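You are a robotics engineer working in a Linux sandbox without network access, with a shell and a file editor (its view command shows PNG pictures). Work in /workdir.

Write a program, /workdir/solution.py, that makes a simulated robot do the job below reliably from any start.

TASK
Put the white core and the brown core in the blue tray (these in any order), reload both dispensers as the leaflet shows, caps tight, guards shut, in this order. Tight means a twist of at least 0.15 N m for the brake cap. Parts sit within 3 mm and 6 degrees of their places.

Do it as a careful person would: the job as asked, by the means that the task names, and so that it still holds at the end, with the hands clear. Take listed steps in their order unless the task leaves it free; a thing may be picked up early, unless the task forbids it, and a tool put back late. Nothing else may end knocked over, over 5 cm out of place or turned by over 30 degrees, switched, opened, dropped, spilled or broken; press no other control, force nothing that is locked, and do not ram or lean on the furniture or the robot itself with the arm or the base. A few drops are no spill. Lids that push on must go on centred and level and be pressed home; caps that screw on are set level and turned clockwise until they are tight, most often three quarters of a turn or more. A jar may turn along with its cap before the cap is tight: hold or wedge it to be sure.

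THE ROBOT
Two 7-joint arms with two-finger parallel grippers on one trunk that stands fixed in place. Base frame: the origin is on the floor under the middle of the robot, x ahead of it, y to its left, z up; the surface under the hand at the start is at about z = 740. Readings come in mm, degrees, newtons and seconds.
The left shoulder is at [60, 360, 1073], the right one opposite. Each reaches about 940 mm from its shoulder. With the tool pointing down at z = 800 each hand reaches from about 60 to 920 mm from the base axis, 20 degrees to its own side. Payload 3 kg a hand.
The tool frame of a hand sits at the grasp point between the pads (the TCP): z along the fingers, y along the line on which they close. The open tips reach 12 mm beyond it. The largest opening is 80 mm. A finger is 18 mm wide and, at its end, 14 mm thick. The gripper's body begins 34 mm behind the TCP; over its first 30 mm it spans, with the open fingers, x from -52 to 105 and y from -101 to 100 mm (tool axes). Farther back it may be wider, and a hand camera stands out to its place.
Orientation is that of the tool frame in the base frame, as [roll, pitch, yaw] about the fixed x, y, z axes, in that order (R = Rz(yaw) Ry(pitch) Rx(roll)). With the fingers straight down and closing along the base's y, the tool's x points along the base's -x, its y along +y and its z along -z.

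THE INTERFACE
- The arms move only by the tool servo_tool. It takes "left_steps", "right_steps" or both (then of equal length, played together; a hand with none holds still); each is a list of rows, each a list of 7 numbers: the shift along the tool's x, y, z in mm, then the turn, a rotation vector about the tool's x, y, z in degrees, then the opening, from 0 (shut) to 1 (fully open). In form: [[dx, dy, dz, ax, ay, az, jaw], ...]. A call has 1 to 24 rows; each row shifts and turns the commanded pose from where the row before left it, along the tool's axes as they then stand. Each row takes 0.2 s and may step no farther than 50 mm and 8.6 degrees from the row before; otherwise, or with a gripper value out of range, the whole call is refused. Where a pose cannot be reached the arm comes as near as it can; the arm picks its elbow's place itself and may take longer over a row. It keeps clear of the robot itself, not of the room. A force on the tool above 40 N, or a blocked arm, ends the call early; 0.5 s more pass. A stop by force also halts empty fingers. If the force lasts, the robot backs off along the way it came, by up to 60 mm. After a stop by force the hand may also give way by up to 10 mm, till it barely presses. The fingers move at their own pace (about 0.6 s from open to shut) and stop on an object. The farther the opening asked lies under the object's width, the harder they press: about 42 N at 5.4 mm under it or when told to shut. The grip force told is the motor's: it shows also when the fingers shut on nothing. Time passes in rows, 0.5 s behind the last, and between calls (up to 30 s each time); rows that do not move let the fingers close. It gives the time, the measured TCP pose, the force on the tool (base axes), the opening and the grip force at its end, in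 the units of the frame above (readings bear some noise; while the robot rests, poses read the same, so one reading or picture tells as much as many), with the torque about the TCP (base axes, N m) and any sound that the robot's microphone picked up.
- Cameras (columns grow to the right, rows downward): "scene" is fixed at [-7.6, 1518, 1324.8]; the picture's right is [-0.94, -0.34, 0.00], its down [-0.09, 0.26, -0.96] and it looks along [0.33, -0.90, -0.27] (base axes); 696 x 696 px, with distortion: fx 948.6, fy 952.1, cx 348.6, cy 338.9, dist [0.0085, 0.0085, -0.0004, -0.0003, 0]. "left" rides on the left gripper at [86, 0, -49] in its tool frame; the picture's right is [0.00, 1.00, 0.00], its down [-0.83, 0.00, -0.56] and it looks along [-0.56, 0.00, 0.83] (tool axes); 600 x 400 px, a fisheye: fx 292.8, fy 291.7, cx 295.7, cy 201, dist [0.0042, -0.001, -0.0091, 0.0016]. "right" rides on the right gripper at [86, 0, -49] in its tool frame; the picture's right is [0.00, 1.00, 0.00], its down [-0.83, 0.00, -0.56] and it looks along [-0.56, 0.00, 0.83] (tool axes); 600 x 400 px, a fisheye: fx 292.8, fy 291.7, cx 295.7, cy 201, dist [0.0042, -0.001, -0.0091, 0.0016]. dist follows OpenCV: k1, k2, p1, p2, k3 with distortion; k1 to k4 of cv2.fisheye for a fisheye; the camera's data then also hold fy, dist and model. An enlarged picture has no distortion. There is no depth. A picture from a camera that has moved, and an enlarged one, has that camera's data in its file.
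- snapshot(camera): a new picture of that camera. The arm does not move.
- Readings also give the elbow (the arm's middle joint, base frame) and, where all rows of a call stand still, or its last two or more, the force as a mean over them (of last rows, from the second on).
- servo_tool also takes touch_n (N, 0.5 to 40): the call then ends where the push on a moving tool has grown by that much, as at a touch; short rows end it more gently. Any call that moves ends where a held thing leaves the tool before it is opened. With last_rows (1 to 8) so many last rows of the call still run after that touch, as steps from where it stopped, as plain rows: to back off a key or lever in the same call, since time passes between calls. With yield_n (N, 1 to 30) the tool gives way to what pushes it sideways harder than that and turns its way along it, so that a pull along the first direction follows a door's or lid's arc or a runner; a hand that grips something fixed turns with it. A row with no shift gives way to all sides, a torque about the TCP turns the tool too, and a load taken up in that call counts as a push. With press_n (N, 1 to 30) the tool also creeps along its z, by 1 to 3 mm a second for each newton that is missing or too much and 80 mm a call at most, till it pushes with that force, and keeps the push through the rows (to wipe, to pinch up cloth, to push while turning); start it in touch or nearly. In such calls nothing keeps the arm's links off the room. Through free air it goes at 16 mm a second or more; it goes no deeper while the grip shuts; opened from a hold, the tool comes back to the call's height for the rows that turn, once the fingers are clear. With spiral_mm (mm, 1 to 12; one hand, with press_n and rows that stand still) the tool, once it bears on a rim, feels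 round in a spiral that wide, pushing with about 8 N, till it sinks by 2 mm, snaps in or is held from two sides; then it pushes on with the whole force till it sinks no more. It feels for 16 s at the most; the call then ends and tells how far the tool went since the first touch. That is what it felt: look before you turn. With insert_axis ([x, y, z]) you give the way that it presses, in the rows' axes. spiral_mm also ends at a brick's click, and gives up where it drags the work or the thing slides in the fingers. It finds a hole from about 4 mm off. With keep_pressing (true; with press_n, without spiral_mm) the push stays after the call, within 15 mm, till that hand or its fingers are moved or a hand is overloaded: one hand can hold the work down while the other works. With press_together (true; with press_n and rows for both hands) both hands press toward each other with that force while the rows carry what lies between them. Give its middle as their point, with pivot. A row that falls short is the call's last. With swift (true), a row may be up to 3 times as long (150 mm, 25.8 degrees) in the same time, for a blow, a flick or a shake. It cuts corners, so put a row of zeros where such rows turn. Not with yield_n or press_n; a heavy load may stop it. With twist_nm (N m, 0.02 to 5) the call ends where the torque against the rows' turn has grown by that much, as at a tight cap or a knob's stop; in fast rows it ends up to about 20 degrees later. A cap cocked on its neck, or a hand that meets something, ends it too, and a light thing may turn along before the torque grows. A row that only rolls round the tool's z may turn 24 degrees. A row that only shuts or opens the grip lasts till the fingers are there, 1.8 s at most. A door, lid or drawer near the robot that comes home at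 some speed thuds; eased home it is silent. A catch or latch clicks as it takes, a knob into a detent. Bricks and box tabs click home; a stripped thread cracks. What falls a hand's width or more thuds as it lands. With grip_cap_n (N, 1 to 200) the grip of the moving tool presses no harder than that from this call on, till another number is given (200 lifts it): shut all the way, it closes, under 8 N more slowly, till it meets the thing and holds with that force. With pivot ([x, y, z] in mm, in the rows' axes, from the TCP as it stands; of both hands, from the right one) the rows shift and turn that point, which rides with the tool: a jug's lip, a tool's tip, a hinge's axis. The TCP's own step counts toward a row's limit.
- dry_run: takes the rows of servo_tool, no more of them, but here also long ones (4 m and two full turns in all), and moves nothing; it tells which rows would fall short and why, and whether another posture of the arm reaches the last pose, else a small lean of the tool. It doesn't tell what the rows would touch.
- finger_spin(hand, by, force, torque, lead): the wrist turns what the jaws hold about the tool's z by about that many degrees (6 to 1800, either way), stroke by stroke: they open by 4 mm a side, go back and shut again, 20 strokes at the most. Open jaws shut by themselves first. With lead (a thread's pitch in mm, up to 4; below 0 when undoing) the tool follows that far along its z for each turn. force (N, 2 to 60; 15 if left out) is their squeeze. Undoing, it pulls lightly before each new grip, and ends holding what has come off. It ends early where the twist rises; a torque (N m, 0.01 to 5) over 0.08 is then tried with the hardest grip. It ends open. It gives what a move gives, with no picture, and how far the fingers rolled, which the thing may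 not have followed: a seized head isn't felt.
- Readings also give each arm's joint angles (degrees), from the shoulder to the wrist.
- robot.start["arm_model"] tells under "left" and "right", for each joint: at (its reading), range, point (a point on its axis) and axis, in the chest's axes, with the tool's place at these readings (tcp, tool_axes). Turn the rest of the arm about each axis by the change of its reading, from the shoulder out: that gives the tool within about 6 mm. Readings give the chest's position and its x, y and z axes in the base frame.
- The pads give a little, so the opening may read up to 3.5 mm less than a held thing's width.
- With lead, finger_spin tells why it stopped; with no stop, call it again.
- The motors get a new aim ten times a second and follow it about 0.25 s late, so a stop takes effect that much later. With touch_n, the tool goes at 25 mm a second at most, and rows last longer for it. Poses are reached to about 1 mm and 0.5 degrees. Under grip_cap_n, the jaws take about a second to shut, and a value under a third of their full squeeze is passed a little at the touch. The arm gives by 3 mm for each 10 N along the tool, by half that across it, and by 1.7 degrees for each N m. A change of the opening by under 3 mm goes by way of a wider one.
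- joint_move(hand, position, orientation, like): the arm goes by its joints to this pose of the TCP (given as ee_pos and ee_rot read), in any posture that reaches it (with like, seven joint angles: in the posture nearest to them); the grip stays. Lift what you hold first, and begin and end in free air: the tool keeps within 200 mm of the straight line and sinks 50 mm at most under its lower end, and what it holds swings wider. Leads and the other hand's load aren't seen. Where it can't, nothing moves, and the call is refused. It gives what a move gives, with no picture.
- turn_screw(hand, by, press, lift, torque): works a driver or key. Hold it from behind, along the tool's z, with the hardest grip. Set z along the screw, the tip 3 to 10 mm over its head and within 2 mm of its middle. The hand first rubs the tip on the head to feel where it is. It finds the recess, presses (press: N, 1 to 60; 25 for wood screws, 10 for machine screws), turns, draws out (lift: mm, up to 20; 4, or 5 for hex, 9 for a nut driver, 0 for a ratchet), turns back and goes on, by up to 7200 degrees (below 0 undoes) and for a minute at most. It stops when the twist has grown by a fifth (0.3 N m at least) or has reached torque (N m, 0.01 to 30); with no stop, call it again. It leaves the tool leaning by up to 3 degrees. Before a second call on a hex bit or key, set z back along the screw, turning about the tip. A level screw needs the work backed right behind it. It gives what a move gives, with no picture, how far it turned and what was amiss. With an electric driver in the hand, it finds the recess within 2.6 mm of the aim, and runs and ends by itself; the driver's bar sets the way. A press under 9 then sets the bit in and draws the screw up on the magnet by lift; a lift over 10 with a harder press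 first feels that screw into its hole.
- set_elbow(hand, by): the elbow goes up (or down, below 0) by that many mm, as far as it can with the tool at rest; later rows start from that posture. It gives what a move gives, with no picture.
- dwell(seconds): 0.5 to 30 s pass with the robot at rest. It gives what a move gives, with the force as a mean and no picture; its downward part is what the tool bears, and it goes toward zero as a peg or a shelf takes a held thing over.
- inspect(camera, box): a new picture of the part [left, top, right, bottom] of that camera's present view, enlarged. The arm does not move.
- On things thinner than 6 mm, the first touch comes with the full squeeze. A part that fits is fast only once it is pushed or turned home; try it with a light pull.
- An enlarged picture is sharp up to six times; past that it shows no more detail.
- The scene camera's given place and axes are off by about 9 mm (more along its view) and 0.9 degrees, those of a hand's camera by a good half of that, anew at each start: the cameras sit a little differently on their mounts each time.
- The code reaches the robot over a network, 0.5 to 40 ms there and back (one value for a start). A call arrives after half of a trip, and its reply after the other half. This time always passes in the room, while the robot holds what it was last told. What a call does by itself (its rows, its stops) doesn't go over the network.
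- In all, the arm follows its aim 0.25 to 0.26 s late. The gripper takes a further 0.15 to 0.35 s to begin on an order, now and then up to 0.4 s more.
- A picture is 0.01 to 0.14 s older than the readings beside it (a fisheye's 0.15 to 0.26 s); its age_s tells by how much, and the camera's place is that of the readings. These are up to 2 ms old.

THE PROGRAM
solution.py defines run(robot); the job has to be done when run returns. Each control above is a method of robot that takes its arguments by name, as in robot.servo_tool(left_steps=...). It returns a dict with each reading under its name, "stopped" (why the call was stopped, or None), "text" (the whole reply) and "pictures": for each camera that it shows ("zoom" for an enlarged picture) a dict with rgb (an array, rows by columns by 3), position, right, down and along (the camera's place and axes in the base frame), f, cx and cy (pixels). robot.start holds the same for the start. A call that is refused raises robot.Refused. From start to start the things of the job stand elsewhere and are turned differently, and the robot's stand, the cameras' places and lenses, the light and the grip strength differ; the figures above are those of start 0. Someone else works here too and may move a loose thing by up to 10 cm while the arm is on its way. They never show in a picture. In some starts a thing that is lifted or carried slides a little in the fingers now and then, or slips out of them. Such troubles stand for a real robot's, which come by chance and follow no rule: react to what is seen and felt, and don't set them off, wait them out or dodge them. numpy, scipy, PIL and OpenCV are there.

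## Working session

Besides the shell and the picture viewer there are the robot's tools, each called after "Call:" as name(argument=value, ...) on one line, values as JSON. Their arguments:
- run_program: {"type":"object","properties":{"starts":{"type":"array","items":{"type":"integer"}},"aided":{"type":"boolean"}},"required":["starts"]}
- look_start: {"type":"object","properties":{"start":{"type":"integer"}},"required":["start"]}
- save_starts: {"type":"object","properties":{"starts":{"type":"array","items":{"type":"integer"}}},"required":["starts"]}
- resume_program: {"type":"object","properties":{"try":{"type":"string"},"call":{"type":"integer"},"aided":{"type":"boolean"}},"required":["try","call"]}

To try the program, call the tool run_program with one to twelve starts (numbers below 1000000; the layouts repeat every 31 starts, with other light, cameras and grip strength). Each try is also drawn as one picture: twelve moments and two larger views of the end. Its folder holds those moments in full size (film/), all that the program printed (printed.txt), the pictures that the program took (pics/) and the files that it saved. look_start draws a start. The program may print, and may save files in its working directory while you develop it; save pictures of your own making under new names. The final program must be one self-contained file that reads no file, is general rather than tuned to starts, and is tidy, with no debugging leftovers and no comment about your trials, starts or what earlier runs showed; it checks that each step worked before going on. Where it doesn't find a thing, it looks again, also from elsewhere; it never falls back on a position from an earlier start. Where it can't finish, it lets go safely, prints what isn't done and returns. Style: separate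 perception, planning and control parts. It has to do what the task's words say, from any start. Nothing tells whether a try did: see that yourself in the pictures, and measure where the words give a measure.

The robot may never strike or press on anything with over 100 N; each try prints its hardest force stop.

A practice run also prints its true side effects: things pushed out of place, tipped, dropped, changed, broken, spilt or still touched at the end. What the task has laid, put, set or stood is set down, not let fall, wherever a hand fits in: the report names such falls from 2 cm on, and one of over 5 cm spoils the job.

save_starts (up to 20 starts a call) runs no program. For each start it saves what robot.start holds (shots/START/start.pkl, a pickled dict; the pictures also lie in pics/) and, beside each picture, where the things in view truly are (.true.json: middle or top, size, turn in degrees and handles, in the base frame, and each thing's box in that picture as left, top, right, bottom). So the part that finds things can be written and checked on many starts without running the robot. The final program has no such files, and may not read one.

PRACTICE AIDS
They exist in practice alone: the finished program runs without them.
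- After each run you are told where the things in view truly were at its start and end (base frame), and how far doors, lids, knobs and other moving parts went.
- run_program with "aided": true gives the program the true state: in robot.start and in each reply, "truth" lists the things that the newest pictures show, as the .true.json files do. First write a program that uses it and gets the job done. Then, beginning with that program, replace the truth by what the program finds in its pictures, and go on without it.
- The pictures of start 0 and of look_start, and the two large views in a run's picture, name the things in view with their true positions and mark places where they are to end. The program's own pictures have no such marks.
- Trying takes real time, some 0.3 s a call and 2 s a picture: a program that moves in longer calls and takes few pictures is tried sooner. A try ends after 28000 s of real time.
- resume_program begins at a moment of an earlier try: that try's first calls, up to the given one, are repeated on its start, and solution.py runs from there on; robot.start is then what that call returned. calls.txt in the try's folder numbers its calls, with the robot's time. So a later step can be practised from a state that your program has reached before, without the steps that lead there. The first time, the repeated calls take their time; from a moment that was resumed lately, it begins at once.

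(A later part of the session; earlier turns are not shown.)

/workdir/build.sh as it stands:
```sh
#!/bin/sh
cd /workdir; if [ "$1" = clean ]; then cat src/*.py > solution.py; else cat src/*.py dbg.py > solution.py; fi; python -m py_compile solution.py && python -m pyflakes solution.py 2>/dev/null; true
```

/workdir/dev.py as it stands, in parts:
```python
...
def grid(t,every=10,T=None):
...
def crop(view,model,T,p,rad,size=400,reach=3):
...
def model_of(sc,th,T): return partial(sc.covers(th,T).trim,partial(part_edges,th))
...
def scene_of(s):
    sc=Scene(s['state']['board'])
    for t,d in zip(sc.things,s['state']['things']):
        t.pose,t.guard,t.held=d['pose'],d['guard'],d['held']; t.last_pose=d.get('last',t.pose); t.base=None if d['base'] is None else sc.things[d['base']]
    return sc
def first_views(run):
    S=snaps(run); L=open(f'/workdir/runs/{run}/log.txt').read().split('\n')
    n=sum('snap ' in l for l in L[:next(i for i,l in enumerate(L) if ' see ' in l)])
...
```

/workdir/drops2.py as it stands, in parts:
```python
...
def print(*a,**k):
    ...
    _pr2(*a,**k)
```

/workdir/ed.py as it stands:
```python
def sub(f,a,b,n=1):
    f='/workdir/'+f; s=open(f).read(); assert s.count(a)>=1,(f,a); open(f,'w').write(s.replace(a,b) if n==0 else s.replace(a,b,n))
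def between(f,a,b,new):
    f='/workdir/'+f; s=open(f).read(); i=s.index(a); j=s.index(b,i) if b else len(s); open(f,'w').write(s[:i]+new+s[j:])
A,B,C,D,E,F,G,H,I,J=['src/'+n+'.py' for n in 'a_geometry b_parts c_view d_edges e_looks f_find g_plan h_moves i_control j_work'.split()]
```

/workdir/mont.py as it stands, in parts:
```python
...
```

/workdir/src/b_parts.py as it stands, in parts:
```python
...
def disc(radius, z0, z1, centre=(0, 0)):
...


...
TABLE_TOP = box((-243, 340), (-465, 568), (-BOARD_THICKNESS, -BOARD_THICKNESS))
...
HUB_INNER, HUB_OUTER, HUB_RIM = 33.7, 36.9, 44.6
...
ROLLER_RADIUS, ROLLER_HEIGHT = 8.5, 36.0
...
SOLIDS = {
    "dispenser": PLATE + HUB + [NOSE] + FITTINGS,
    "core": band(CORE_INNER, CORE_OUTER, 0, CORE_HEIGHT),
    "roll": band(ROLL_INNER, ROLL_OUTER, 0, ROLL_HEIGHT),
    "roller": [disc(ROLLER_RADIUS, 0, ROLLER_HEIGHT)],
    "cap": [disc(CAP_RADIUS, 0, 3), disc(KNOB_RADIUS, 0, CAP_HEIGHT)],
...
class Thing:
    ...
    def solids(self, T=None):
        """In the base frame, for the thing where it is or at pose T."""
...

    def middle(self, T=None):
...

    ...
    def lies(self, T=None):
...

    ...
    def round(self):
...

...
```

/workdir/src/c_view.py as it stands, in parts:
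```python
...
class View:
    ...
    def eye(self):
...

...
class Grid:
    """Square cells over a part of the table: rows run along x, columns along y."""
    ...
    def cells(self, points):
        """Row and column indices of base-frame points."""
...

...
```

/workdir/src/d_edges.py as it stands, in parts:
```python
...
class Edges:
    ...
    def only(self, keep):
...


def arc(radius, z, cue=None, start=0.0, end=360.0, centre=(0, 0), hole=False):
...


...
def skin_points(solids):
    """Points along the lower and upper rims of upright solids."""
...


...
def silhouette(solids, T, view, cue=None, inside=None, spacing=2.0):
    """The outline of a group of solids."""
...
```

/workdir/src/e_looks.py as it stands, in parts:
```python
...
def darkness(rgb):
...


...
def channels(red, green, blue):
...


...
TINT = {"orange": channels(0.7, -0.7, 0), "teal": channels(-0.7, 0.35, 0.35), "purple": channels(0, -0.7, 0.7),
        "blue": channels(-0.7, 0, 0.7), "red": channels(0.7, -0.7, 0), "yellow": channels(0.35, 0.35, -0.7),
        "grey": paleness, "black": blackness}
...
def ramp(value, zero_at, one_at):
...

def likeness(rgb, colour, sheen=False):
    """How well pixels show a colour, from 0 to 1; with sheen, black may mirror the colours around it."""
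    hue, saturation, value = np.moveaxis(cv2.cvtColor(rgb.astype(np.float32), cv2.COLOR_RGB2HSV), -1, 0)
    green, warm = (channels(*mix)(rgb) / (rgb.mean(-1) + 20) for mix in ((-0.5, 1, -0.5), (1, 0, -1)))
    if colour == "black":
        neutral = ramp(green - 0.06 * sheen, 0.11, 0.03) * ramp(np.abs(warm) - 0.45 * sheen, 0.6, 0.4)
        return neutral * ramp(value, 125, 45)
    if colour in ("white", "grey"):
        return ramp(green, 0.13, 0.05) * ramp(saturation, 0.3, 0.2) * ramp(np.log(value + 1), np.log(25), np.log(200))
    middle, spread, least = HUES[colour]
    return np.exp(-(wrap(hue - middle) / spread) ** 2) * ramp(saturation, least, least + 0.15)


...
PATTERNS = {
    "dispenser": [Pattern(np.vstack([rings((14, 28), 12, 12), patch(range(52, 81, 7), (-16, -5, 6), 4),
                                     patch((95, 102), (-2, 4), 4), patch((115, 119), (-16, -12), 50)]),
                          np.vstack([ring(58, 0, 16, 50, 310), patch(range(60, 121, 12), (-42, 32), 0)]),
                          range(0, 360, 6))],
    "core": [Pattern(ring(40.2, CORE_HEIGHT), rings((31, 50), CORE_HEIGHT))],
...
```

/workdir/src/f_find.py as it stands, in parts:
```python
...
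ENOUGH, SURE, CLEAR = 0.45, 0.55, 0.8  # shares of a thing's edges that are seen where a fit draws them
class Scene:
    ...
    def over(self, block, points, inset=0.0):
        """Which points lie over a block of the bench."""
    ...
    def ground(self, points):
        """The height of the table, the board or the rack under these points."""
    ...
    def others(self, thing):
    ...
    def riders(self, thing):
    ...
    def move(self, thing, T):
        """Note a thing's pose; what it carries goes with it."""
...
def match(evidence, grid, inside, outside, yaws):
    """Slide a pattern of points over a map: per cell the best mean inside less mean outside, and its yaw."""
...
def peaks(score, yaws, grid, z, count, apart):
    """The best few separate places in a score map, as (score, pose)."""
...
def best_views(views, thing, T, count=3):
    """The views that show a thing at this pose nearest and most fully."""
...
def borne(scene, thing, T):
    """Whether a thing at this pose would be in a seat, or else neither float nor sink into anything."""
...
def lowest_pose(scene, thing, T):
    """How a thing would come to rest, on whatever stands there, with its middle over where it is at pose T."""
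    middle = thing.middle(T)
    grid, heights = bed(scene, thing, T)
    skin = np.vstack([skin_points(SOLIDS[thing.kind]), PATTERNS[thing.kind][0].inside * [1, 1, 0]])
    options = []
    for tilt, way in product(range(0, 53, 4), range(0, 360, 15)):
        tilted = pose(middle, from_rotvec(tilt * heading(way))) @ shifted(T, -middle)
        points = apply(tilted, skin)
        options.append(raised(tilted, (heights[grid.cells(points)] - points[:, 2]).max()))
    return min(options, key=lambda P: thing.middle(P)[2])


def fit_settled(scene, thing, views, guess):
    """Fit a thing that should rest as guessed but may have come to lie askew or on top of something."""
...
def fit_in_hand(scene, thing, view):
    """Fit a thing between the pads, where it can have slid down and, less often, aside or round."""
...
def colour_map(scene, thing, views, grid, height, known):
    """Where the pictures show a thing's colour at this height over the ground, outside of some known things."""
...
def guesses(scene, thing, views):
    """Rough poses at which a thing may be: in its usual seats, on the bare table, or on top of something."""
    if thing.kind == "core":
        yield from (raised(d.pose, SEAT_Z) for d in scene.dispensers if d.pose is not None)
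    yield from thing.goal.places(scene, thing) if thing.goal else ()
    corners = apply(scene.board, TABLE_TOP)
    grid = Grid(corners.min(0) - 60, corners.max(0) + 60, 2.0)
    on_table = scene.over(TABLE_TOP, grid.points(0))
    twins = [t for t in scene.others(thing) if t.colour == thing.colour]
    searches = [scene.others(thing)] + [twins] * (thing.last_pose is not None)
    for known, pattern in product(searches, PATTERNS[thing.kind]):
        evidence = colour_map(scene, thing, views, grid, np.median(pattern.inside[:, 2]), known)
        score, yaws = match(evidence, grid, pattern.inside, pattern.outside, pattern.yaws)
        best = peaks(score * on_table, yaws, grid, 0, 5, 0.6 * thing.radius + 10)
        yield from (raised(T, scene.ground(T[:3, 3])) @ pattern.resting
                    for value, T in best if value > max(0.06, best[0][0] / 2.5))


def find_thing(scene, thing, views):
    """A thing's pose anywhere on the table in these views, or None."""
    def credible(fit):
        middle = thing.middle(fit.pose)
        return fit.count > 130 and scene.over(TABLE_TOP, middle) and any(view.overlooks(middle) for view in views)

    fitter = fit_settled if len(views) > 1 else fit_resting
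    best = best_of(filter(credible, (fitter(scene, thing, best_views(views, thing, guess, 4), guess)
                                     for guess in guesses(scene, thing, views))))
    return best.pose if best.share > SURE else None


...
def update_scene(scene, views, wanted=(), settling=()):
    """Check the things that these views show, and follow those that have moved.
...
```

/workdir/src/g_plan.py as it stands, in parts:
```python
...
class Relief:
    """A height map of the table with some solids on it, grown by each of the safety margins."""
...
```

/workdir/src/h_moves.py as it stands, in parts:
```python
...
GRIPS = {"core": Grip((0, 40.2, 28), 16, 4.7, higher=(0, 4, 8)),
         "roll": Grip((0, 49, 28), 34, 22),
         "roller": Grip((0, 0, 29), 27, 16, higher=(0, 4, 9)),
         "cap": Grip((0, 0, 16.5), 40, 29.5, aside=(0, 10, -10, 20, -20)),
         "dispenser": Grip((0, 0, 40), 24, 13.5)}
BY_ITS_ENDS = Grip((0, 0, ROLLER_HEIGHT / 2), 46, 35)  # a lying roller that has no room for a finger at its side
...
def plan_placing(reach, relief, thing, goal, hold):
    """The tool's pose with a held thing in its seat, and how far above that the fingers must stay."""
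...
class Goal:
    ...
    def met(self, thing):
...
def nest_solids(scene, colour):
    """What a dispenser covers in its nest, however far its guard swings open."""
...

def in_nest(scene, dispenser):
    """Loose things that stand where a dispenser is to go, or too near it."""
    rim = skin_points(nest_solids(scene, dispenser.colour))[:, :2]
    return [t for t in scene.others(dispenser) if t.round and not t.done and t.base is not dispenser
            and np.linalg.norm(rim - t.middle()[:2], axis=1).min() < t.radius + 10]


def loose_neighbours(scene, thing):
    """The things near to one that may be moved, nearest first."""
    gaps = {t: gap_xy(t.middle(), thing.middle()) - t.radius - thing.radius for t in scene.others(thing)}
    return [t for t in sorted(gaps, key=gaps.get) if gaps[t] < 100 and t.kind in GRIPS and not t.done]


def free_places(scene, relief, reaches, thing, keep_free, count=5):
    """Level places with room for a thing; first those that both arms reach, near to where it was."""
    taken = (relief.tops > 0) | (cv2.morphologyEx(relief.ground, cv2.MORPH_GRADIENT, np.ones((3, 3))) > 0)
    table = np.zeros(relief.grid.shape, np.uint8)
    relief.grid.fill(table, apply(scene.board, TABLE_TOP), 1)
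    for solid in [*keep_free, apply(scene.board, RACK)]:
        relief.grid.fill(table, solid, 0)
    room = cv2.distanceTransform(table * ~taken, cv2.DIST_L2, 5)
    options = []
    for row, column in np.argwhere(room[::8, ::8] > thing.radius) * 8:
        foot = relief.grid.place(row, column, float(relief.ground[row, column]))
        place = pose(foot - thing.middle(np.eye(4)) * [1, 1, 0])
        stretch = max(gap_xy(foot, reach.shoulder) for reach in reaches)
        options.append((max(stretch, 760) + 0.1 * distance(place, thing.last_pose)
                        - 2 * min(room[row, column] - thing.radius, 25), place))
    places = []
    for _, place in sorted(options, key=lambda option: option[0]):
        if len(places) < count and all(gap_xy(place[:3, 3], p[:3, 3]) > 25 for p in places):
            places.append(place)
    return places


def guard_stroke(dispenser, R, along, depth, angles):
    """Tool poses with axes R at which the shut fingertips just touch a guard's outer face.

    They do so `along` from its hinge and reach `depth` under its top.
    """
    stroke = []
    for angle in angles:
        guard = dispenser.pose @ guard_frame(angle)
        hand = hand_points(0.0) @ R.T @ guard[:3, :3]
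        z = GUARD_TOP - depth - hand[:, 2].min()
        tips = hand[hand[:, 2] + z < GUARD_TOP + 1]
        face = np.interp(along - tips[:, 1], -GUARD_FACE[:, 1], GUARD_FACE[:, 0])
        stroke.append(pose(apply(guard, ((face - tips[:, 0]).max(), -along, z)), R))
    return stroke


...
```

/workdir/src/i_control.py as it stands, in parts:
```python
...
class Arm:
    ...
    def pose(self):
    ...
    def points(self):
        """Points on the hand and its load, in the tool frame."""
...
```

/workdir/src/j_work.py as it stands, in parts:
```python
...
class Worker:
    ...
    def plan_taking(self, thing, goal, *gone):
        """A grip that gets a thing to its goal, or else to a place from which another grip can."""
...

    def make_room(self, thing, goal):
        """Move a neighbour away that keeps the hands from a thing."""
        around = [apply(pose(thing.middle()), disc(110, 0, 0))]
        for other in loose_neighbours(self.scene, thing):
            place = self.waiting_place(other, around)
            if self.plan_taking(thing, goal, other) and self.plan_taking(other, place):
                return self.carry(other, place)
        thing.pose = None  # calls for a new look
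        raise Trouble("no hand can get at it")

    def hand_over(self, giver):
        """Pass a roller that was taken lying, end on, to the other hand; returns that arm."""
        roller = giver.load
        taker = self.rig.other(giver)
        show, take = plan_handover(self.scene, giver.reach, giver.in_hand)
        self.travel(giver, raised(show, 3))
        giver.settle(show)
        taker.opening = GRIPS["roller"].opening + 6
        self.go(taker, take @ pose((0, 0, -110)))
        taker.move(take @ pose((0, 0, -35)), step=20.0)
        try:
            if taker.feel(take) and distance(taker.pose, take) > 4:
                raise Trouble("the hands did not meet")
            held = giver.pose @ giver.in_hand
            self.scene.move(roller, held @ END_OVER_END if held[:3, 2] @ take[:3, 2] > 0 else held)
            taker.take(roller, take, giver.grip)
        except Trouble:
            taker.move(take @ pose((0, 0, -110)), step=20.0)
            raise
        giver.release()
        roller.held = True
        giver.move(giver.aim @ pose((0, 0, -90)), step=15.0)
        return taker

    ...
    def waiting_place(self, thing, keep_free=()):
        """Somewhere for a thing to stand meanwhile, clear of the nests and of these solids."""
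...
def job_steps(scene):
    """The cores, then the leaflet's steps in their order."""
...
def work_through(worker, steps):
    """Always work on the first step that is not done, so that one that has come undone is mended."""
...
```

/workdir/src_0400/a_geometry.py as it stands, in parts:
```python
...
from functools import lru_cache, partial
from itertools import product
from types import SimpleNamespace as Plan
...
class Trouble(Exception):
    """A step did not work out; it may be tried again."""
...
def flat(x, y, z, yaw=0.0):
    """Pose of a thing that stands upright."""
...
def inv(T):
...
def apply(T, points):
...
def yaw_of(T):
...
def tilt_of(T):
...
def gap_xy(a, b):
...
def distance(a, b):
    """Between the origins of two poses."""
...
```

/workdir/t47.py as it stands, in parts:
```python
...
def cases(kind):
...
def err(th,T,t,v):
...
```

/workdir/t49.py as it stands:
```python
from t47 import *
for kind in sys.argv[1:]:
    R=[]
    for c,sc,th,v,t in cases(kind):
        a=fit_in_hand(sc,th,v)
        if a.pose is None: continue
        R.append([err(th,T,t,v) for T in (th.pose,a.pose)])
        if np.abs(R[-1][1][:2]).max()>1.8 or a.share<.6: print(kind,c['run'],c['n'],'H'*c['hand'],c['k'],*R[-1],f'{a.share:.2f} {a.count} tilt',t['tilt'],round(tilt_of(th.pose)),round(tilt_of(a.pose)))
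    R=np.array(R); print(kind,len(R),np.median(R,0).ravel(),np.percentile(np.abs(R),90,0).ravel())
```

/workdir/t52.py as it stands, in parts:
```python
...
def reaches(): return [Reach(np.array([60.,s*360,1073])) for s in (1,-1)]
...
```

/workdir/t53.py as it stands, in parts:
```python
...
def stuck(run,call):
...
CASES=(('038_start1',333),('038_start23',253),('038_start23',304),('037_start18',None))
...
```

```bash
cd /workdir && export OMP_NUM_THREADS=1 OPENBLAS_NUM_THREADS=1 && grep -m14 " see " runs/038_start24/log.txt | cut -c1-170 | tail -5; cat > t62.py <<'EOF'
from dev import *
sc,views,S=first_views(sys.argv[1]); update_scene(sc,views,sc.things)
tr={tuple(t['centre']):t for s in S[:len(views)] for t in s['truth'] if t['name']=='pressure roller'}; print([(t['centre'],t['tilt']) for t in tr.values()],[r.pose is not None and r.middle() for r in sc.rollers])
th=sc.rollers[1]; th.pose=None; ims=[]
for g in guesses(sc,th,views):
    vs=best_views(views,th,g,4); f=fit_settled(sc,th,vs,g)
    print(th.middle(g),round(tilt_of(g)),'->',th.middle(f.pose),round(tilt_of(f.pose)),round(f.share,2),f.count,borne(sc,th,f.pose))
    if min(gap_xy(c,th.middle(g)) for c in tr)<20: ims.append(np.hstack([crop(v,model_of(sc,th,f.pose),f.pose,th.middle(f.pose),45,250) for v in (vs*4)[:4]]))
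cv2.imwrite('v/a.png',np.vstack(ims))
EOF
python t62.py 038_start24
```

```text
  87.2 #56    see the black roller: [542.   50.  740.2] yaw 0.0 tilt 0.0 | err [-0.  -0.   0.2] true tilt 0 
  87.2 #56    see the black roller: [657.9 450.9 740.2] yaw 0.0 tilt 0.0 | err [115.9 400.9   0.2] true tilt 0 
 125.8 #60     see the white core: [593.5 356.5 752.2] yaw 69.4 tilt 0.0 | err [ 0.5 -0.5  0.2] true tilt 0 moved [ 0.1 -0.1  0. ]
 153.2 #77     see the white core: [470.4 314.6 740.2] yaw 144.0 tilt 0.0 | err [ 0.4 -0.4  0.2] true tilt 0 moved [0.4 0.6 0. ]
 166.1 #82     see the white core: [469.9 314.9 740.2] yaw 144.0 tilt 0.0 | err [-0.1 -0.1  0.2] true tilt 0 moved [-0.5  0.2  0. ]
[([696.0, -150.0, 770.0], 0), ([542.0, 50.0, 758.0], 0)] [array([542.  ,  50.06, 758.22]), False]
[599.72 429.84 758.22] 0 -> [590.82 426.55 758.22] 0 0.06 24 True
[521.72 -66.16 758.22] 0 -> [520.98 -65.86 758.22] 0 0.21 58 True
[439.72 213.84 758.22] 0 -> [440.68 222.92 758.22] 0 0.07 25 True
[441.72 159.84 758.22] 0 -> [437.05 163.43 758.22] 0 0.1 29 True
[663.72 451.84 758.22] 0 -> [660.71 453.43 758.22] 0 0.0 0 False
[435.72 207.84 748.72] 90 -> [443.12 201.61 748.72] 90 0.08 30 False
[433.72 181.84 748.72] 90 -> [442.63 184.52 748.72] 90 0.18 48 False
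[605.72 441.84 748.72] 90 -> [606.98 436.41 751.74] 80 0.32 107 True
[445.72 229.84 748.72] 90 -> [445.72 229.84 748.72] 90 0.0 0 True
[441.72 155.84 748.72] 90 -> [448.54 153.08 748.72] 90 0.04 20 FalseTraceback (most recent call last):
  File "/workdir/t62.py", line 9, in <module>
    cv2.imwrite('v/a.png',np.vstack(ims))
                          ~~~~~~~~~^^^^^
    return _nx.concatenate(arrs, 0, dtype=dtype, casting=casting)
           ~~~~~~~~~~~~~~~^^^^^^^^^^^^^^^^^^^^^^^^^^^^^^^^^^^^^^^
ValueError: need at least one array to concatenate
```

View /workdir/v/a.png

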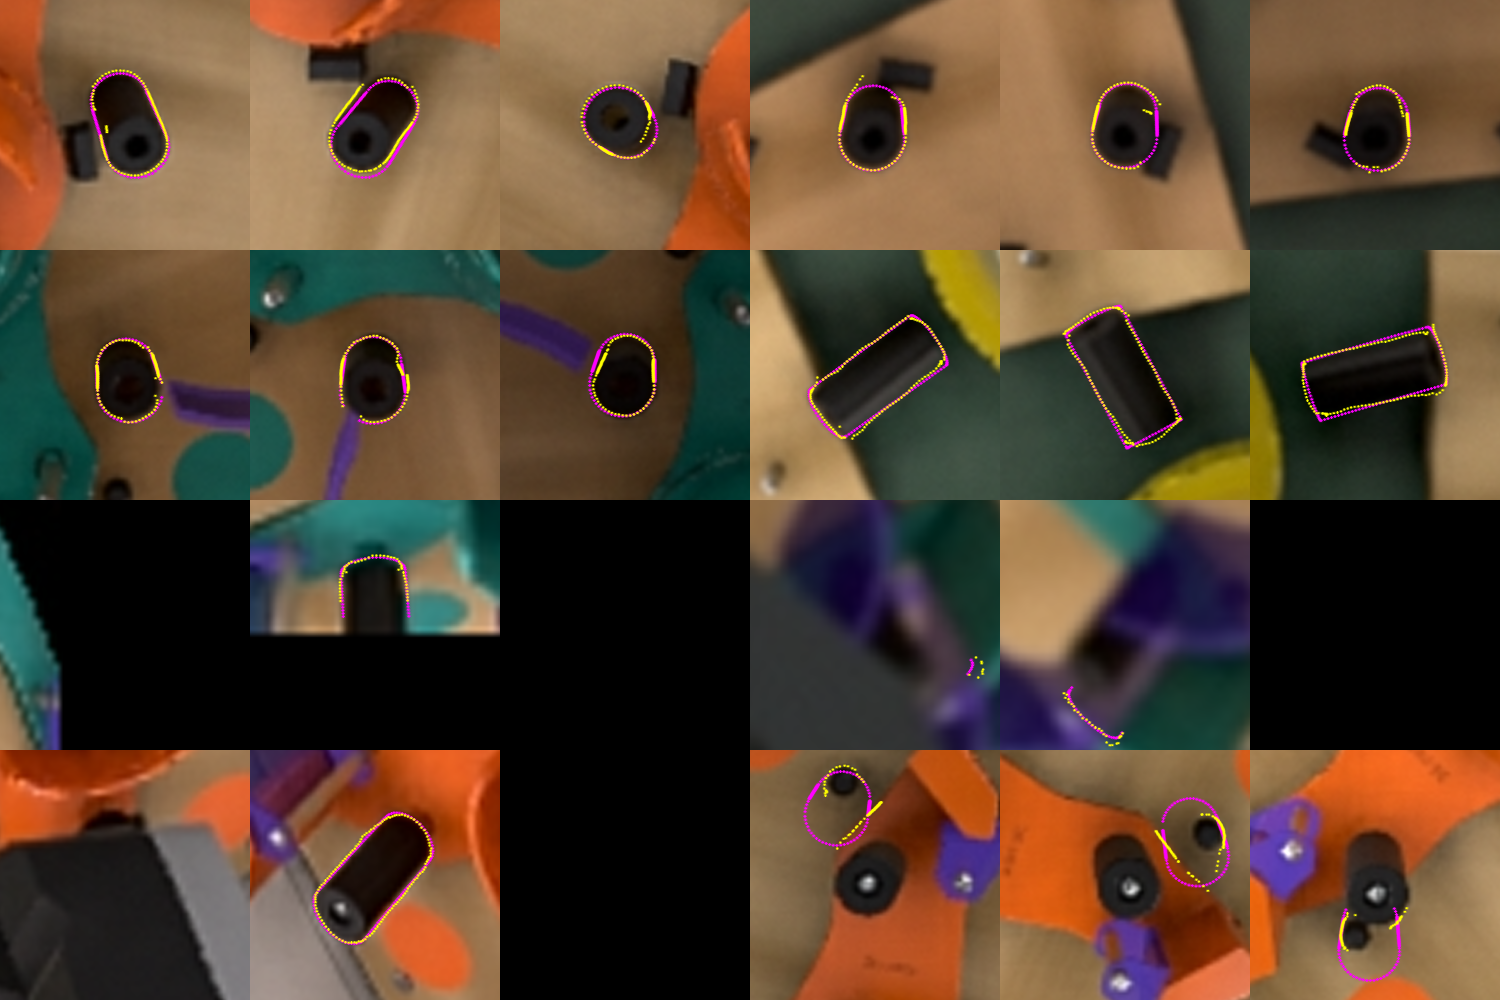

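```bash
cd /workdir && export OMP_NUM_THREADS=1 OPENBLAS_NUM_THREADS=1 && cat > t63.py <<'EOF'
from dev import *
sc,views,S=first_views('038_start24'); update_scene(sc,views,sc.things)
th=sc.rollers[1]; T=flat(696,-150,752.2); print(sc.board[:3,3], [(str(t),t.pose[:3,3]) for t in sc.things if t.pose is not None])
vs=best_views(views,th,T,5); f=fit_settled(sc,th,vs[:4],T); print(f.share,f.count,f.pose[:3,3])
g=Grid((596,-250),(796,-50),2.0); ev=colour_map(sc,th,views,g,18,sc.others(th))
p=PATTERNS['roller'][0]; score,_=match(ev,g,p.inside,p.outside,p.yaws); print(score.max(),score[48:53,48:53].max())
ims=[crop(v,model_of(sc,th,f.pose),f.pose,th.middle(f.pose),80,300) for v in vs[:4]]+[cv2.cvtColor(cv2.resize((ev*255).astype(np.uint8),(300,300)),cv2.COLOR_GRAY2BGR)]
cv2.imwrite('v/a.png',np.hstack(ims))
corners = apply(sc.board, TABLE_TOP); grid = Grid(corners.min(0) - 60, corners.max(0) + 60, 2.0)
ev=colour_map(sc,th,views,grid,18,sc.others(th)); score,y=match(ev,grid,p.inside,p.outside,p.yaws)
print([(round(v,2),T[:2,3].round()) for v,T in peaks(score*sc.over(TABLE_TOP,grid.points(0)),y,grid,0,10,23)])
cv2.imwrite('v/b.png',cv2.resize((ev*255).astype(np.uint8),None,fx=2,fy=2))
EOF
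python t63.py
```

```text
[642.99 -34.96 752.42] [('the teal dispenser', array([ 563.84, -349.68,  740.22])), ('the orange dispenser', array([593.43, 356.84, 740.22])), ('the blue tray', array([ 697.08, -364.26,  740.22])), ('the red roll', array([499.99, 188.93, 740.22])), ('the yellow roll', array([493.58, -54.4 , 740.22])), ('the white core', array([593.35, 356.56, 752.22])), ('the brown core', array([ 563.36, -349.08,  752.22])), ('the grey cap', array([803.82, 430.45, 740.22])), ('the grey cap', array([762.27, 314.84, 740.22])), ('the black roller', array([542.  ,  50.06, 740.22]))]
1.0 498 [ 695.56 -150.16  752.2 ]
0.4618978500366211 0.4618978500366211
[(0.58, array([600., 430.])), (0.54, array([522., -66.])), (0.53, array([440., 214.])), (0.53, array([442., 160.])), (0.52, array([664., 452.])), (0.47, array([618., 314.])), (0.47, array([ 696., -148.])), (0.47, array([434., 192.])), (0.46, array([ 982., -414.])), (0.46, array([762., 380.]))]
```

View /workdir/v/a.png

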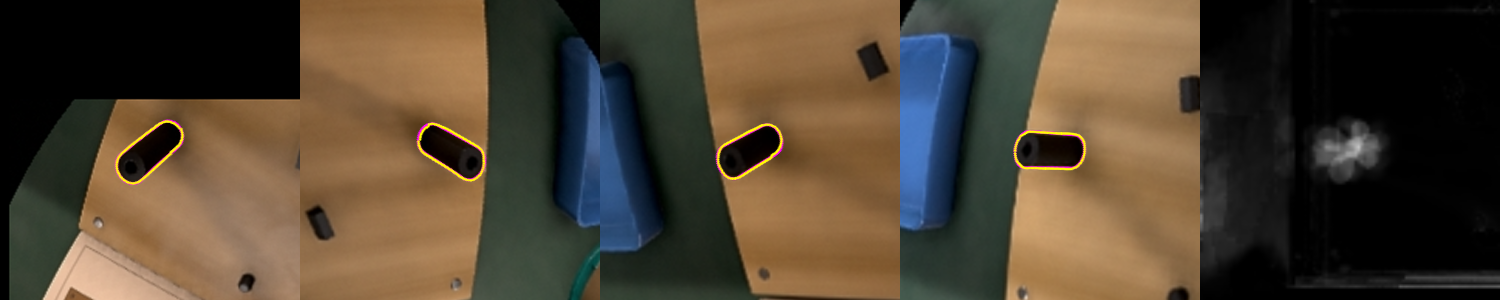

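```bash
cd /workdir && export OMP_NUM_THREADS=1 OPENBLAS_NUM_THREADS=1 && cat > t64.py <<'EOF'
from dev import *
import dev,os
old=likeness
def variant(allow):
    def lk(rgb,colour,sheen=False):
        if colour!='black' or sheen: return old(rgb,colour,sheen)
        value=rgb.max(-1); green, warm = (channels(*mix)(rgb) / (rgb.mean(-1) + 20) for mix in ((-0.5, 1, -0.5), (1, 0, -1)))
        return ramp(green,0.11,0.03)*ramp(np.abs(warm)-allow,0.6,0.4)*ramp(value,125,45)
    return lk
for run in sys.argv[1:]:
    _,views,S=first_views(run); sc=scene_of(S[len(views)])
    tr={tuple(t['centre']):t for s in S[:len(views)] for t in s['truth'] if t['name']=='pressure roller'}
    for r in sc.rollers: r.pose=None
    th=sc.rollers[0]; corners = apply(sc.board, TABLE_TOP); grid = Grid(corners.min(0) - 60, corners.max(0) + 60, 2.0); on=sc.over(TABLE_TOP,grid.points(0)); out=[]
    for allow in (0,.25):
        dev.likeness=variant(allow); o=[]
        for c,t in list(tr.items())[:2]:
            p=PATTERNS['roller'][t['tilt']>35]; ev=colour_map(sc,th,views,grid,np.median(p.inside[:,2]),sc.others(th)); score,y=match(ev,grid,p.inside,p.outside,p.yaws)
            P=peaks(score*on,y,grid,0,30,23); k=[i for i,(v,T) in enumerate(P) if gap_xy(T[:3,3],c)<10]
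            o.append(f"{'L'*(t['tilt']>35)}{k[0]}:{P[k[0]][0]:.2f}" if k else 'X')
        out.append(' '.join(o))
    print(run[:3]+'/'+run[9:],' | '.join(out),flush=True)
EOF
R=$(ls runs | grep "^03[03478]" | sort -t_ -k2,2 -u ); echo $R | wc -w; (python t64.py $(echo "$R" | awk 'NR%2') > o1.txt & python t64.py $(echo "$R" | awk 'NR%2==0') > o2.txt; wait); cat o1.txt o2.txt | sort | sed 's/0\.\([0-9]\)/.\1/g' | tr '\n' ';'
```

```text
28
030/0 L0:.89 0:.85 | L0:.87 0:.85;030/1 1:.76 0:.94 | 1:.77 0:.94;030/10 L0:.74 0:.77 | L0:.74 0:.62;030/15 0:.85 1:.83 | 0:.80 1:.79;030/17 0:.84 1:.83 | 1:.88 0:.90;030/2 0:.77 2:.61 | 1:.75 0:.86;030/20 1:.73 0:.76 | 0:.86 1:.80;030/21 0:.84 1:.80 | 0:.89 1:.80;030/25 0:.84 1:.84 | 1:.78 0:.80;030/30 L0:.85 1:.65 | L0:.85 1:.65;030/4 0:.83 1:.73 | 0:.83 1:.73;030/8 1:.75 0:.89 | 1:.70 0:.86;033/5 1:.63 0:.80 | 1:.91 0:.94;033/6 1:.76 0:.85 | 0:.88 1:.87;033/7 1:.83 0:.90 | 1:.83 0:.90;033/9 1:.81 0:.82 | 0:.92 1:.90;034/14 0:.86 1:.75 | 0:.85 1:.68;034/3 0:.96 1:.78 | 0:.96 1:.78;037/11 1:.78 0:.81 | 1:.90 0:.91;037/12 0:.86 1:.73 | 0:.76 1:.59;037/13 1:.60 0:.81 | 2:.60 0:.84;037/16 1:.77 0:.78 | 0:.71 1:.69;037/18 0:.83 1:.79 | 1:.87 0:.90;038/19 1:.68 0:.79 | 1:.67 0:.79;038/22 0:.86 1:.81 | 1:.86 0:.86;038/23 1:.80 0:.95 | 1:.79 0:.95;038/24 7:.47 0:.91 | 1:.76 0:.91;038/26 1:.73 0:.77 | 0:.85 1:.77;
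```

```bash
cd /workdir && export OMP_NUM_THREADS=1 OPENBLAS_NUM_THREADS=1 && cat > e57.py <<'EOF'
from ed import *
sub(E,"ramp(np.abs(warm) - 0.45 * sheen, 0.6, 0.4)","ramp(np.abs(warm) - 0.25 * sheen, 0.8, 0.6)")
sub(F,"best = peaks(score * on_table, yaws, grid, 0, 5, 0.6 * thing.radius + 10)","best = peaks(score * on_table, yaws, grid, 0, 8 if thing.kind == \"roller\" else 5, 0.6 * thing.radius + 10)")
sub(F,"    return best.pose if best.share > SURE else None","    return best.pose if best.share > SURE + 0.15 * (thing.kind == \"roller\") else None")
sub(A,"from itertools import product","from itertools import combinations, product")
between(G,'def in_nest(','def free_places(','''def in_nest(scene, dispenser):
    """Loose things that stand where a dispenser is to go, or so near that it would keep the hand from them."""
    rim = skin_points(nest_solids(scene, dispenser.colour))[:, :2]
    return [t for t in scene.others(dispenser) if t.round and not t.done and t.base is not dispenser
            and np.linalg.norm(rim - t.middle()[:2], axis=1).min() < t.radius + (90 if t.lies() else 10)]


def movable_neighbours(scene, thing):
    """The things near to one that may be moved: loose ones, nearest first, then dispensers with no roll on them."""
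    def movable(t):
        return all(r.kind == "roller" for r in scene.riders(t)) if t.kind == "dispenser" else not t.done

    gaps = {t: gap_xy(t.middle(), thing.middle()) - t.radius - thing.radius for t in scene.others(thing)}
    near = [t for t in gaps if gaps[t] < 100 and t.kind in GRIPS and t is not thing.base and movable(t)]
    return sorted(near, key=lambda t: (t.done, gaps[t]))


''')
between(G,'    options = []\n    for row, column in np.argwhere(room','def guard_stroke(','''    outline, centre = skin_points(thing.solids(np.eye(4))), thing.middle(np.eye(4)) * [1, 1, 0]
    options = []
    for row, column in np.argwhere(room[::8, ::8] > min(thing.radius, 65)) * 8:
        foot = relief.grid.place(row, column, float(relief.ground[row, column]))
        stretch = max(gap_xy(foot, reach.shoulder) for reach in reaches)
        for yaw in (0,) if thing.round else (0, 45, -45, 90, -90):
            place = flat(*foot, yaw) @ pose(-centre)
            spare = room[relief.grid.cells(apply(place, outline))].min()
            if spare > 4:
                options.append((max(stretch, 760) + 0.1 * distance(place, thing.last_pose) - 2 * min(spare, 35), place))
    places = []
    for _, place in sorted(options, key=lambda option: option[0]):
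        if len(places) < count and all(gap_xy(place[:3, 3], p[:3, 3]) > 25 for p in places):
            places.append(place)
    return places


''')
between(J,'    def make_room(','    def hand_over(','''    def make_room(self, thing, goal):
        """Move a neighbour away that keeps the hands from a thing, alone or with a second one."""
        around = [apply(pose(thing.middle()), disc(110, 0, 0))]
        neighbours = movable_neighbours(self.scene, thing)
        for others in [*combinations(neighbours, 1), *combinations(neighbours, 2)]:
            if self.plan_taking(thing, goal, *others):
                place = self.waiting_place(others[0], around)
                if self.plan_taking(others[0], place):
                    return self.carry(others[0], place)
        thing.pose = None  # calls for a new look
        raise Trouble("no hand can get at it")

''')
EOF
python e57.py; cat > t65.py <<'EOF'
from t53 import *
import time,dev
class FakeRig:
    def __init__(s): s.arms=[Plan(reach=r) for r in reaches()]
class W(Worker):
    def carry(s,th,goal):
        p=s.plan_taking(th,goal)
        if p is None: print('   blocked',th); return s.make_room(th,goal)
        if th.lies(): T=goal.places(s.scene,th)[0]
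        else:
            hold=inv(th.pose)@p.pose; q=plan_placing(p.reach,Relief.around(s.scene,th),th,goal,hold)
            if q is None: goal=s.waiting_place(th); q=plan_placing(p.reach,Relief.around(s.scene,th),th,goal,hold)
            T=q.pose@inv(hold)
        print('   carry',th,th.pose[:3,3].round(),'->',goal.name,T[:3,3].round(),round(yaw_of(T)),'ends'*(p.grip is BY_ITS_ENDS),'cost',round(p.cost,1)); s.scene.move(th,T); th.base=goal.base
    def search(s,t): assert t.pose is not None
    def empty_hands(s,*a): pass
def finish(sc,upto=6):
    w=W(FakeRig()); w.scene=sc; steps=job_steps(sc)
    for st in steps[:upto]:
        for t in st.choice:
            if t.goal is None and st.thing is None and st.goal.met(t): st.thing=t; t.goal=st.goal
    t0=time.time()
    try: work_through(w,steps[:upto])
    except Lost as e: print('LOST',e)
    print('   cpu',round(time.time()-t0))
dev.print=lambda *a,**k: None if str(a[0]).startswith('Working') else print(*a,**k)
if __name__=='__main__':
  for run,call in CASES[:3]:
    sc,th,views=stuck(run,call); print(run,call,th.middle(),round(tilt_of(th.pose))); finish(sc)
EOF
python t65.py
```

```text
038_start1 333 [764.13  53.23 760.47] 90
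   blocked the black roller
Trouble: no hand can get at itTraceback (most recent call last):
  File "/workdir/e57.py", line 6, in <module>
    between(G,'def in_nest(','def free_places(','''def in_nest(scene, dispenser):
    ~~~~~~~^^^^^^^^^^^^^^^^^^^^^^^^^^^^^^^^^^^^^^^^^^^^^^^^^^^^^^^^^^^^^^^^^^^^^^
        """Loose things that stand where a dispenser is to go, or so near that it would keep the hand from them."""
        ^^^^^^^^^^^^^^^^^^^^^^^^^^^^^^^^^^^^^^^^^^^^^^^^^^^^^^^^^^^^^^^^^^^^^^^^^^^^^^^^^^^^^^^^^^^^^^^^^^^^^^^^^^^
    ...<14 lines>...
    
    
    ''')
    ^^^^
  File "/workdir/ed.py", line 4, in between
    f='/workdir/'+f; s=open(f).read(); i=s.index(a); j=s.index(b,i) if b else len(s); open(f,'w').write(s[:i]+new+s[j:])
                                         ~~~~~~~^^^
ValueError: substring not found
Traceback (most recent call last):
  File "/workdir/t65.py", line 29, in <module>
    sc,th,views=stuck(run,call); print(run,call,th.middle(),round(tilt_of(th.pose))); finish(sc)
                                                                                      ~~~~~~^^^^
  File "/workdir/t65.py", line 23, in finish
    try: work_through(w,steps[:upto])
         ~~~~~~~~~~~~^^^^^^^^^^^^^^^^
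  File "/workdir/src/j_work.py", line 474, in work_through
    worker.find_strays()
    ~~~~~~~~~~~~~~~~~~^^
  File "/workdir/src/j_work.py", line 132, in find_strays
    self.search(thing)
    ~~~~~~~~~~~^^^^^^^
  File "/workdir/t65.py", line 15, in search
    def search(s,t): assert t.pose is not None
                            ^^^^^^^^^^^^^^^^^^
AssertionError
```

```bash
cd /workdir && export OMP_NUM_THREADS=1 OPENBLAS_NUM_THREADS=1 && sed -i '2,5d; s/between(G,/between(H,/' e57.py && python e57.py && python t65.py
```

```text
038_start1 333 [764.13  53.23 760.47] 90
   blocked the black roller
   carry the teal dispenser [696.  15. 752.] -> a free place [ 516. -193.  740.] 0  cost 0.4
   carry the black roller [779.  43. 760.] -> a free place [590. 106. 740.] 0  cost 14.0
   carry the teal dispenser [ 516. -193.  740.] -> its nest [693.  15. 752.] 0  cost 0.4
   carry the black roller [590. 106. 740.] -> its place on the pin [780.  19. 764.] 42  cost 2.4
   carry the black roller [ 473. -241.  740.] -> its place on the pin [780. 209. 764.] -60  cost 2.9
   cpu 5
038_start23 253 [728.7  -59.19 766.46] 75
   blocked the black roller
   carry the teal dispenser [644. -86. 753.] -> a free place [465. 272. 740.] 90  cost 0.0
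   blocked the black roller
   carry the orange dispenser [644. 104. 753.] -> a free place [ 452. -297.  740.] 0  cost 1.4
   carry the black roller [723. -43. 762.] -> a free place [630.  18. 753.] 0 ends cost 5.5
   carry the teal dispenser [465. 272. 740.] -> its nest [643. -85. 753.] 0  cost 0.0
   carry the orange dispenser [ 452. -297.  740.] -> its nest [643. 105. 753.] 0  cost 1.4
   carry the black roller [630.  18. 753.] -> its place on the pin [730. -81. 765.] 96  cost 1.5
   carry the black roller [ 478. -400.  740.] -> its place on the pin [730. 109. 765.] 6  cost 11.1
   cpu 9
038_start23 304 [708.89  74.43 761.15] 90Traceback (most recent call last):
  File "/workdir/t65.py", line 29, in <module>
    sc,th,views=stuck(run,call); print(run,call,th.middle(),round(tilt_of(th.pose))); finish(sc)
                                                                                      ~~~~~~^^^^
  File "/workdir/t65.py", line 23, in finish
    try: work_through(w,steps[:upto])
         ~~~~~~~~~~~~^^^^^^^^^^^^^^^^
  File "/workdir/src/j_work.py", line 476, in work_through
    worker.find_strays()
    ~~~~~~~~~~~~~~~~~~^^
  File "/workdir/src/j_work.py", line 132, in find_strays
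    self.search(thing)
    ~~~~~~~~~~~^^^^^^^
  File "/workdir/t65.py", line 15, in search
    def search(s,t): assert t.pose is not None
                            ^^^^^^^^^^^^^^^^^^
AssertionError
```

```bash
cd /workdir && export OMP_NUM_THREADS=1 OPENBLAS_NUM_THREADS=1 && (python t49.py roller 2>&1 | tail -14 | cut -c1-170 > o1.txt & python sim.py 0 10 30 24 2>&1 | cut -c1-520 > o2.txt; wait); cat o1.txt o2.txt
```

```text
roller 033_start1 37  0 [ 3.68 -0.23 -4.88] [ 3.67  0.16 -2.1 ] 0.65 29 tilt 1 0 0
roller 033_start1 38  1 [ 2.78  0.61 -1.83] [ 2.78  0.56 -1.81] 0.70 30 tilt 1 0 0
roller 033_start1 41  0 [ 3.95  0.36 -5.28] [ 3.96  0.49 -2.69] 0.44 23 tilt 1 0 0
roller 033_start1 42  1 [ 3.48  0.74 -2.53] [ 3.48  0.86 -2.7 ] 0.75 30 tilt 1 0 0
roller 033_start1 43  2 [ 3.25  0.47 -1.7 ] [ 3.24  0.59 -1.78] 0.62 27 tilt 1 0 0
roller 033_start1 46  0 [ 3.12  0.01 -6.42] [ 3.13  0.33 -2.66] 0.59 27 tilt 1 0 0
roller 033_start25 43  0 [ 4.48 -0.56 -7.09] [ 4.48 -0.36 -3.89] 0.77 28 tilt 1 0 0
roller 034_start30 31 H 0 [0.23 0.42 0.51] [0.23 0.15 0.84] 0.25 16 tilt 179 0 0
roller 037_start12 49  1 [ 2.75  0.44 -3.65] [ 2.75  0.55 -3.63] 0.84 42 tilt 4 0 0
roller 123 [ 0.21  0.12 -0.11  0.21  0.19 -0.05] [1.13 0.65 1.58 1.13 0.6  1.27]
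0 [ 643. -135.] [R wcor l10 c0] [R bcor l0 c2] [R tdis l0 c0] [R brol l0 lying via [-101 233] c0] [L odis l0 c0] [R brol l0 c2] [L brol l0 c2] [R rrol l10 c4] [R yrol l10 c4] [L gcap l0 c0] tw-1 sp82 [L gcap l10 c0] tw+1 sp69 g-1 c0 g-1 c1 18
10 [693.  15.] [L wcor l0 via [-143 163] c0] [R wcor l0 c0] [R bcor l0 c2] [R brol l0 via [-15 -85] c0] [R tdis l0 c0] [L odis l0 c1] [L brol l10 c2] [R brol l0 lying c2] [L rrol l10 c4] [L yrol l10 c4] [L gcap l0 c0] tw+1 sp67 [L gcap l20 c0] tw+1 sp96 g-1 c2 g+1 c1 20
30 [643. -85.] [R wcor l25 sp10 c0] [R bcor l0 c1] [R brol l22 lying via [-13 103] c0] [R tdis l0 c0] [L odis l0 c0] [R brol l0 c2] [R brol l20 c6] [R rrol l10 c4] [L yrol l10 c4] [L gcap l0 c0] tw+1 sp49 graze9 [L gcap l40 op80 sp7 graze4 c0] tw+1 sp77 g-1 c0 g+1 c1 16
24 [643. -35.] [R wcor l40 sp1 c0] [R bcor l10 c1] [R brol l0 via [-13 -91] c0] [R tdis l0 c0] [L odis l0 c0] [R brol l0 c2] [L brol l0 c2] [L rrol l10 c4] [L yrol l10 c4] [L gcap l0 c0] tw+1 sp56 [L gcap l0 c0] tw+1 sp85 g-1 c0 g+1 c1 15
```

```bash
cd /workdir && export OMP_NUM_THREADS=1 OPENBLAS_NUM_THREADS=1 && cat > t66.py <<'EOF'
from t47 import *
def oldcue(rgb):
    red, green, blue = np.moveaxis(rgb, -1, 0)
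    return 0.42 * (red + blue) - 1.84 * green - 1.5 * np.maximum(np.maximum(red, blue) - 1.3 * green, 0)
R=[];ims=[]
for c,sc,th,v,t in cases('roller'):
    r=[]
    for cue in (oldcue,blackness):
        TINT['black']=cue; a=fit_in_hand(sc,th,v); r+=[a.share,a.count,abs(err(th,a.pose,t,v)[2])]
    R.append(r)
    if min(r[0],r[3])<0.6: print(c['run'],c['n'],np.array(r)); ims.append(crop(v,model_of(sc,th,a.pose),a.pose,th.middle(a.pose),35,300))
R=np.array(R); print(R.mean(0),np.percentile(R,10,0),np.percentile(R,90,0))
ims=(ims+[ims[0]*0]*10)[:10]; cv2.imwrite('v/a.png',np.vstack([np.hstack(ims[:5]),np.hstack(ims[5:])]))
EOF
python t66.py
```

```text
033_start1 41 [ 1.   39.    2.48  0.44 23.    2.69]
033_start1 46 [ 1.   40.    2.43  0.59 27.    2.66]
034_start30 31 [ 0.94 32.    0.83  0.25 16.    0.84]
[ 0.95 39.1   0.62  0.93 38.82  0.6 ] [ 0.83 32.    0.09  0.8  30.2   0.08] [ 1.   47.8   1.3   1.   46.8   1.27]
```

View /workdir/v/a.png

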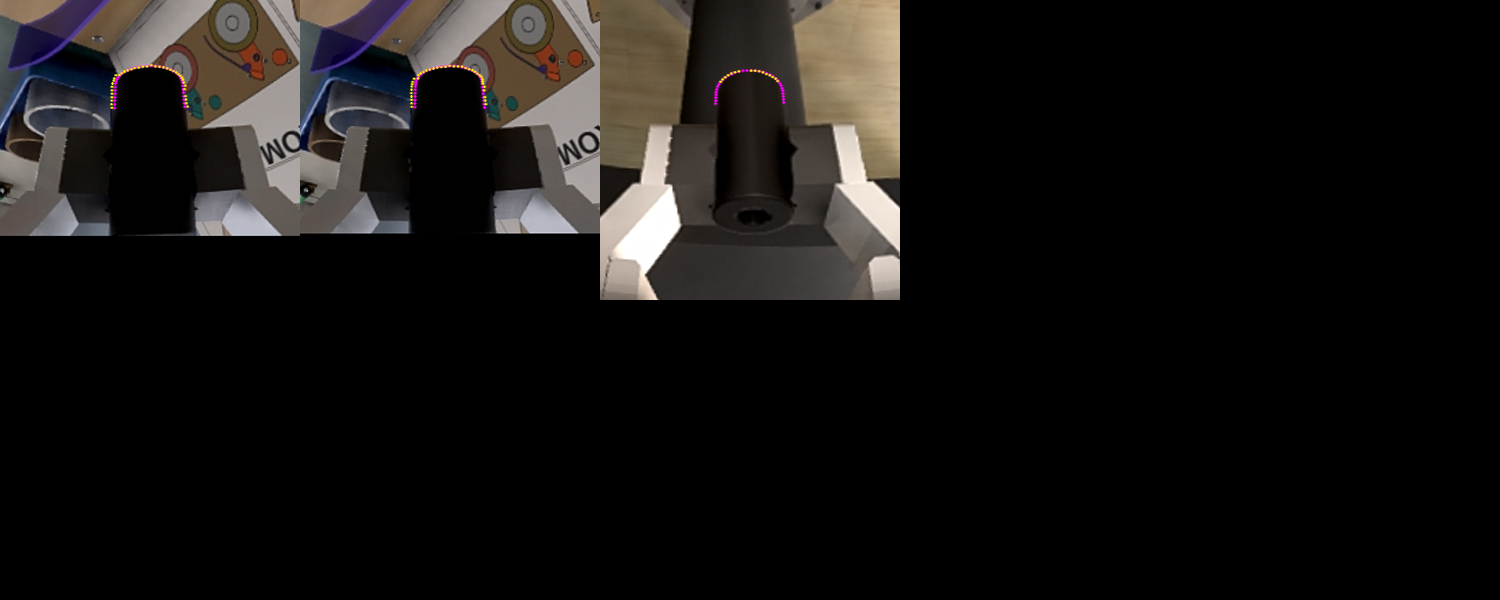

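```bash
cd /workdir && export OMP_NUM_THREADS=1 OPENBLAS_NUM_THREADS=1 && sed -i 's/for cue in (oldcue,blackness)/for cue in (darkness,lambda c:darkness(c)+blackness(c))/' t66.py && python t66.py
```

```text
033_start7 40 [ 0.58 29.    0.81  0.73 35.    0.75]
037_start12 48 [ 0.48 26.    0.74  0.6  29.    0.64]
037_start15 49 [ 0.58 25.    1.05  0.86 31.    0.99]
[ 0.93 38.39  0.64  0.95 39.11  0.6 ] [ 0.76 31.    0.1   0.84 32.    0.09] [ 1.   46.8   1.33  1.   47.8   1.26]
```

```bash
cd /workdir && python - <<'EOF'
from ed import *
between(E,'    if thing.kind == "roller":\n        outline','    rims = [arc(radius, HUB_RIM','''    if thing.kind == "roller" and thing.held:
        outline = silhouette(SOLIDS["roller"], T, view, lambda rgb: cue(rgb) + darkness(rgb), is_black, 1.0)
        # Seen from near by, the upper end is often lighter than the side and would be taken for the background.
        return [outline.only(outline.points[:, 2] < ROLLER_HEIGHT - 3)]
    if thing.kind == "roller":
        return [silhouette(SOLIDS["roller"], T, view, cue, is_black, 1.0)]
''')
EOF
./build.sh && awk 'length>120' src/*.py
```

```text
(no output)
```

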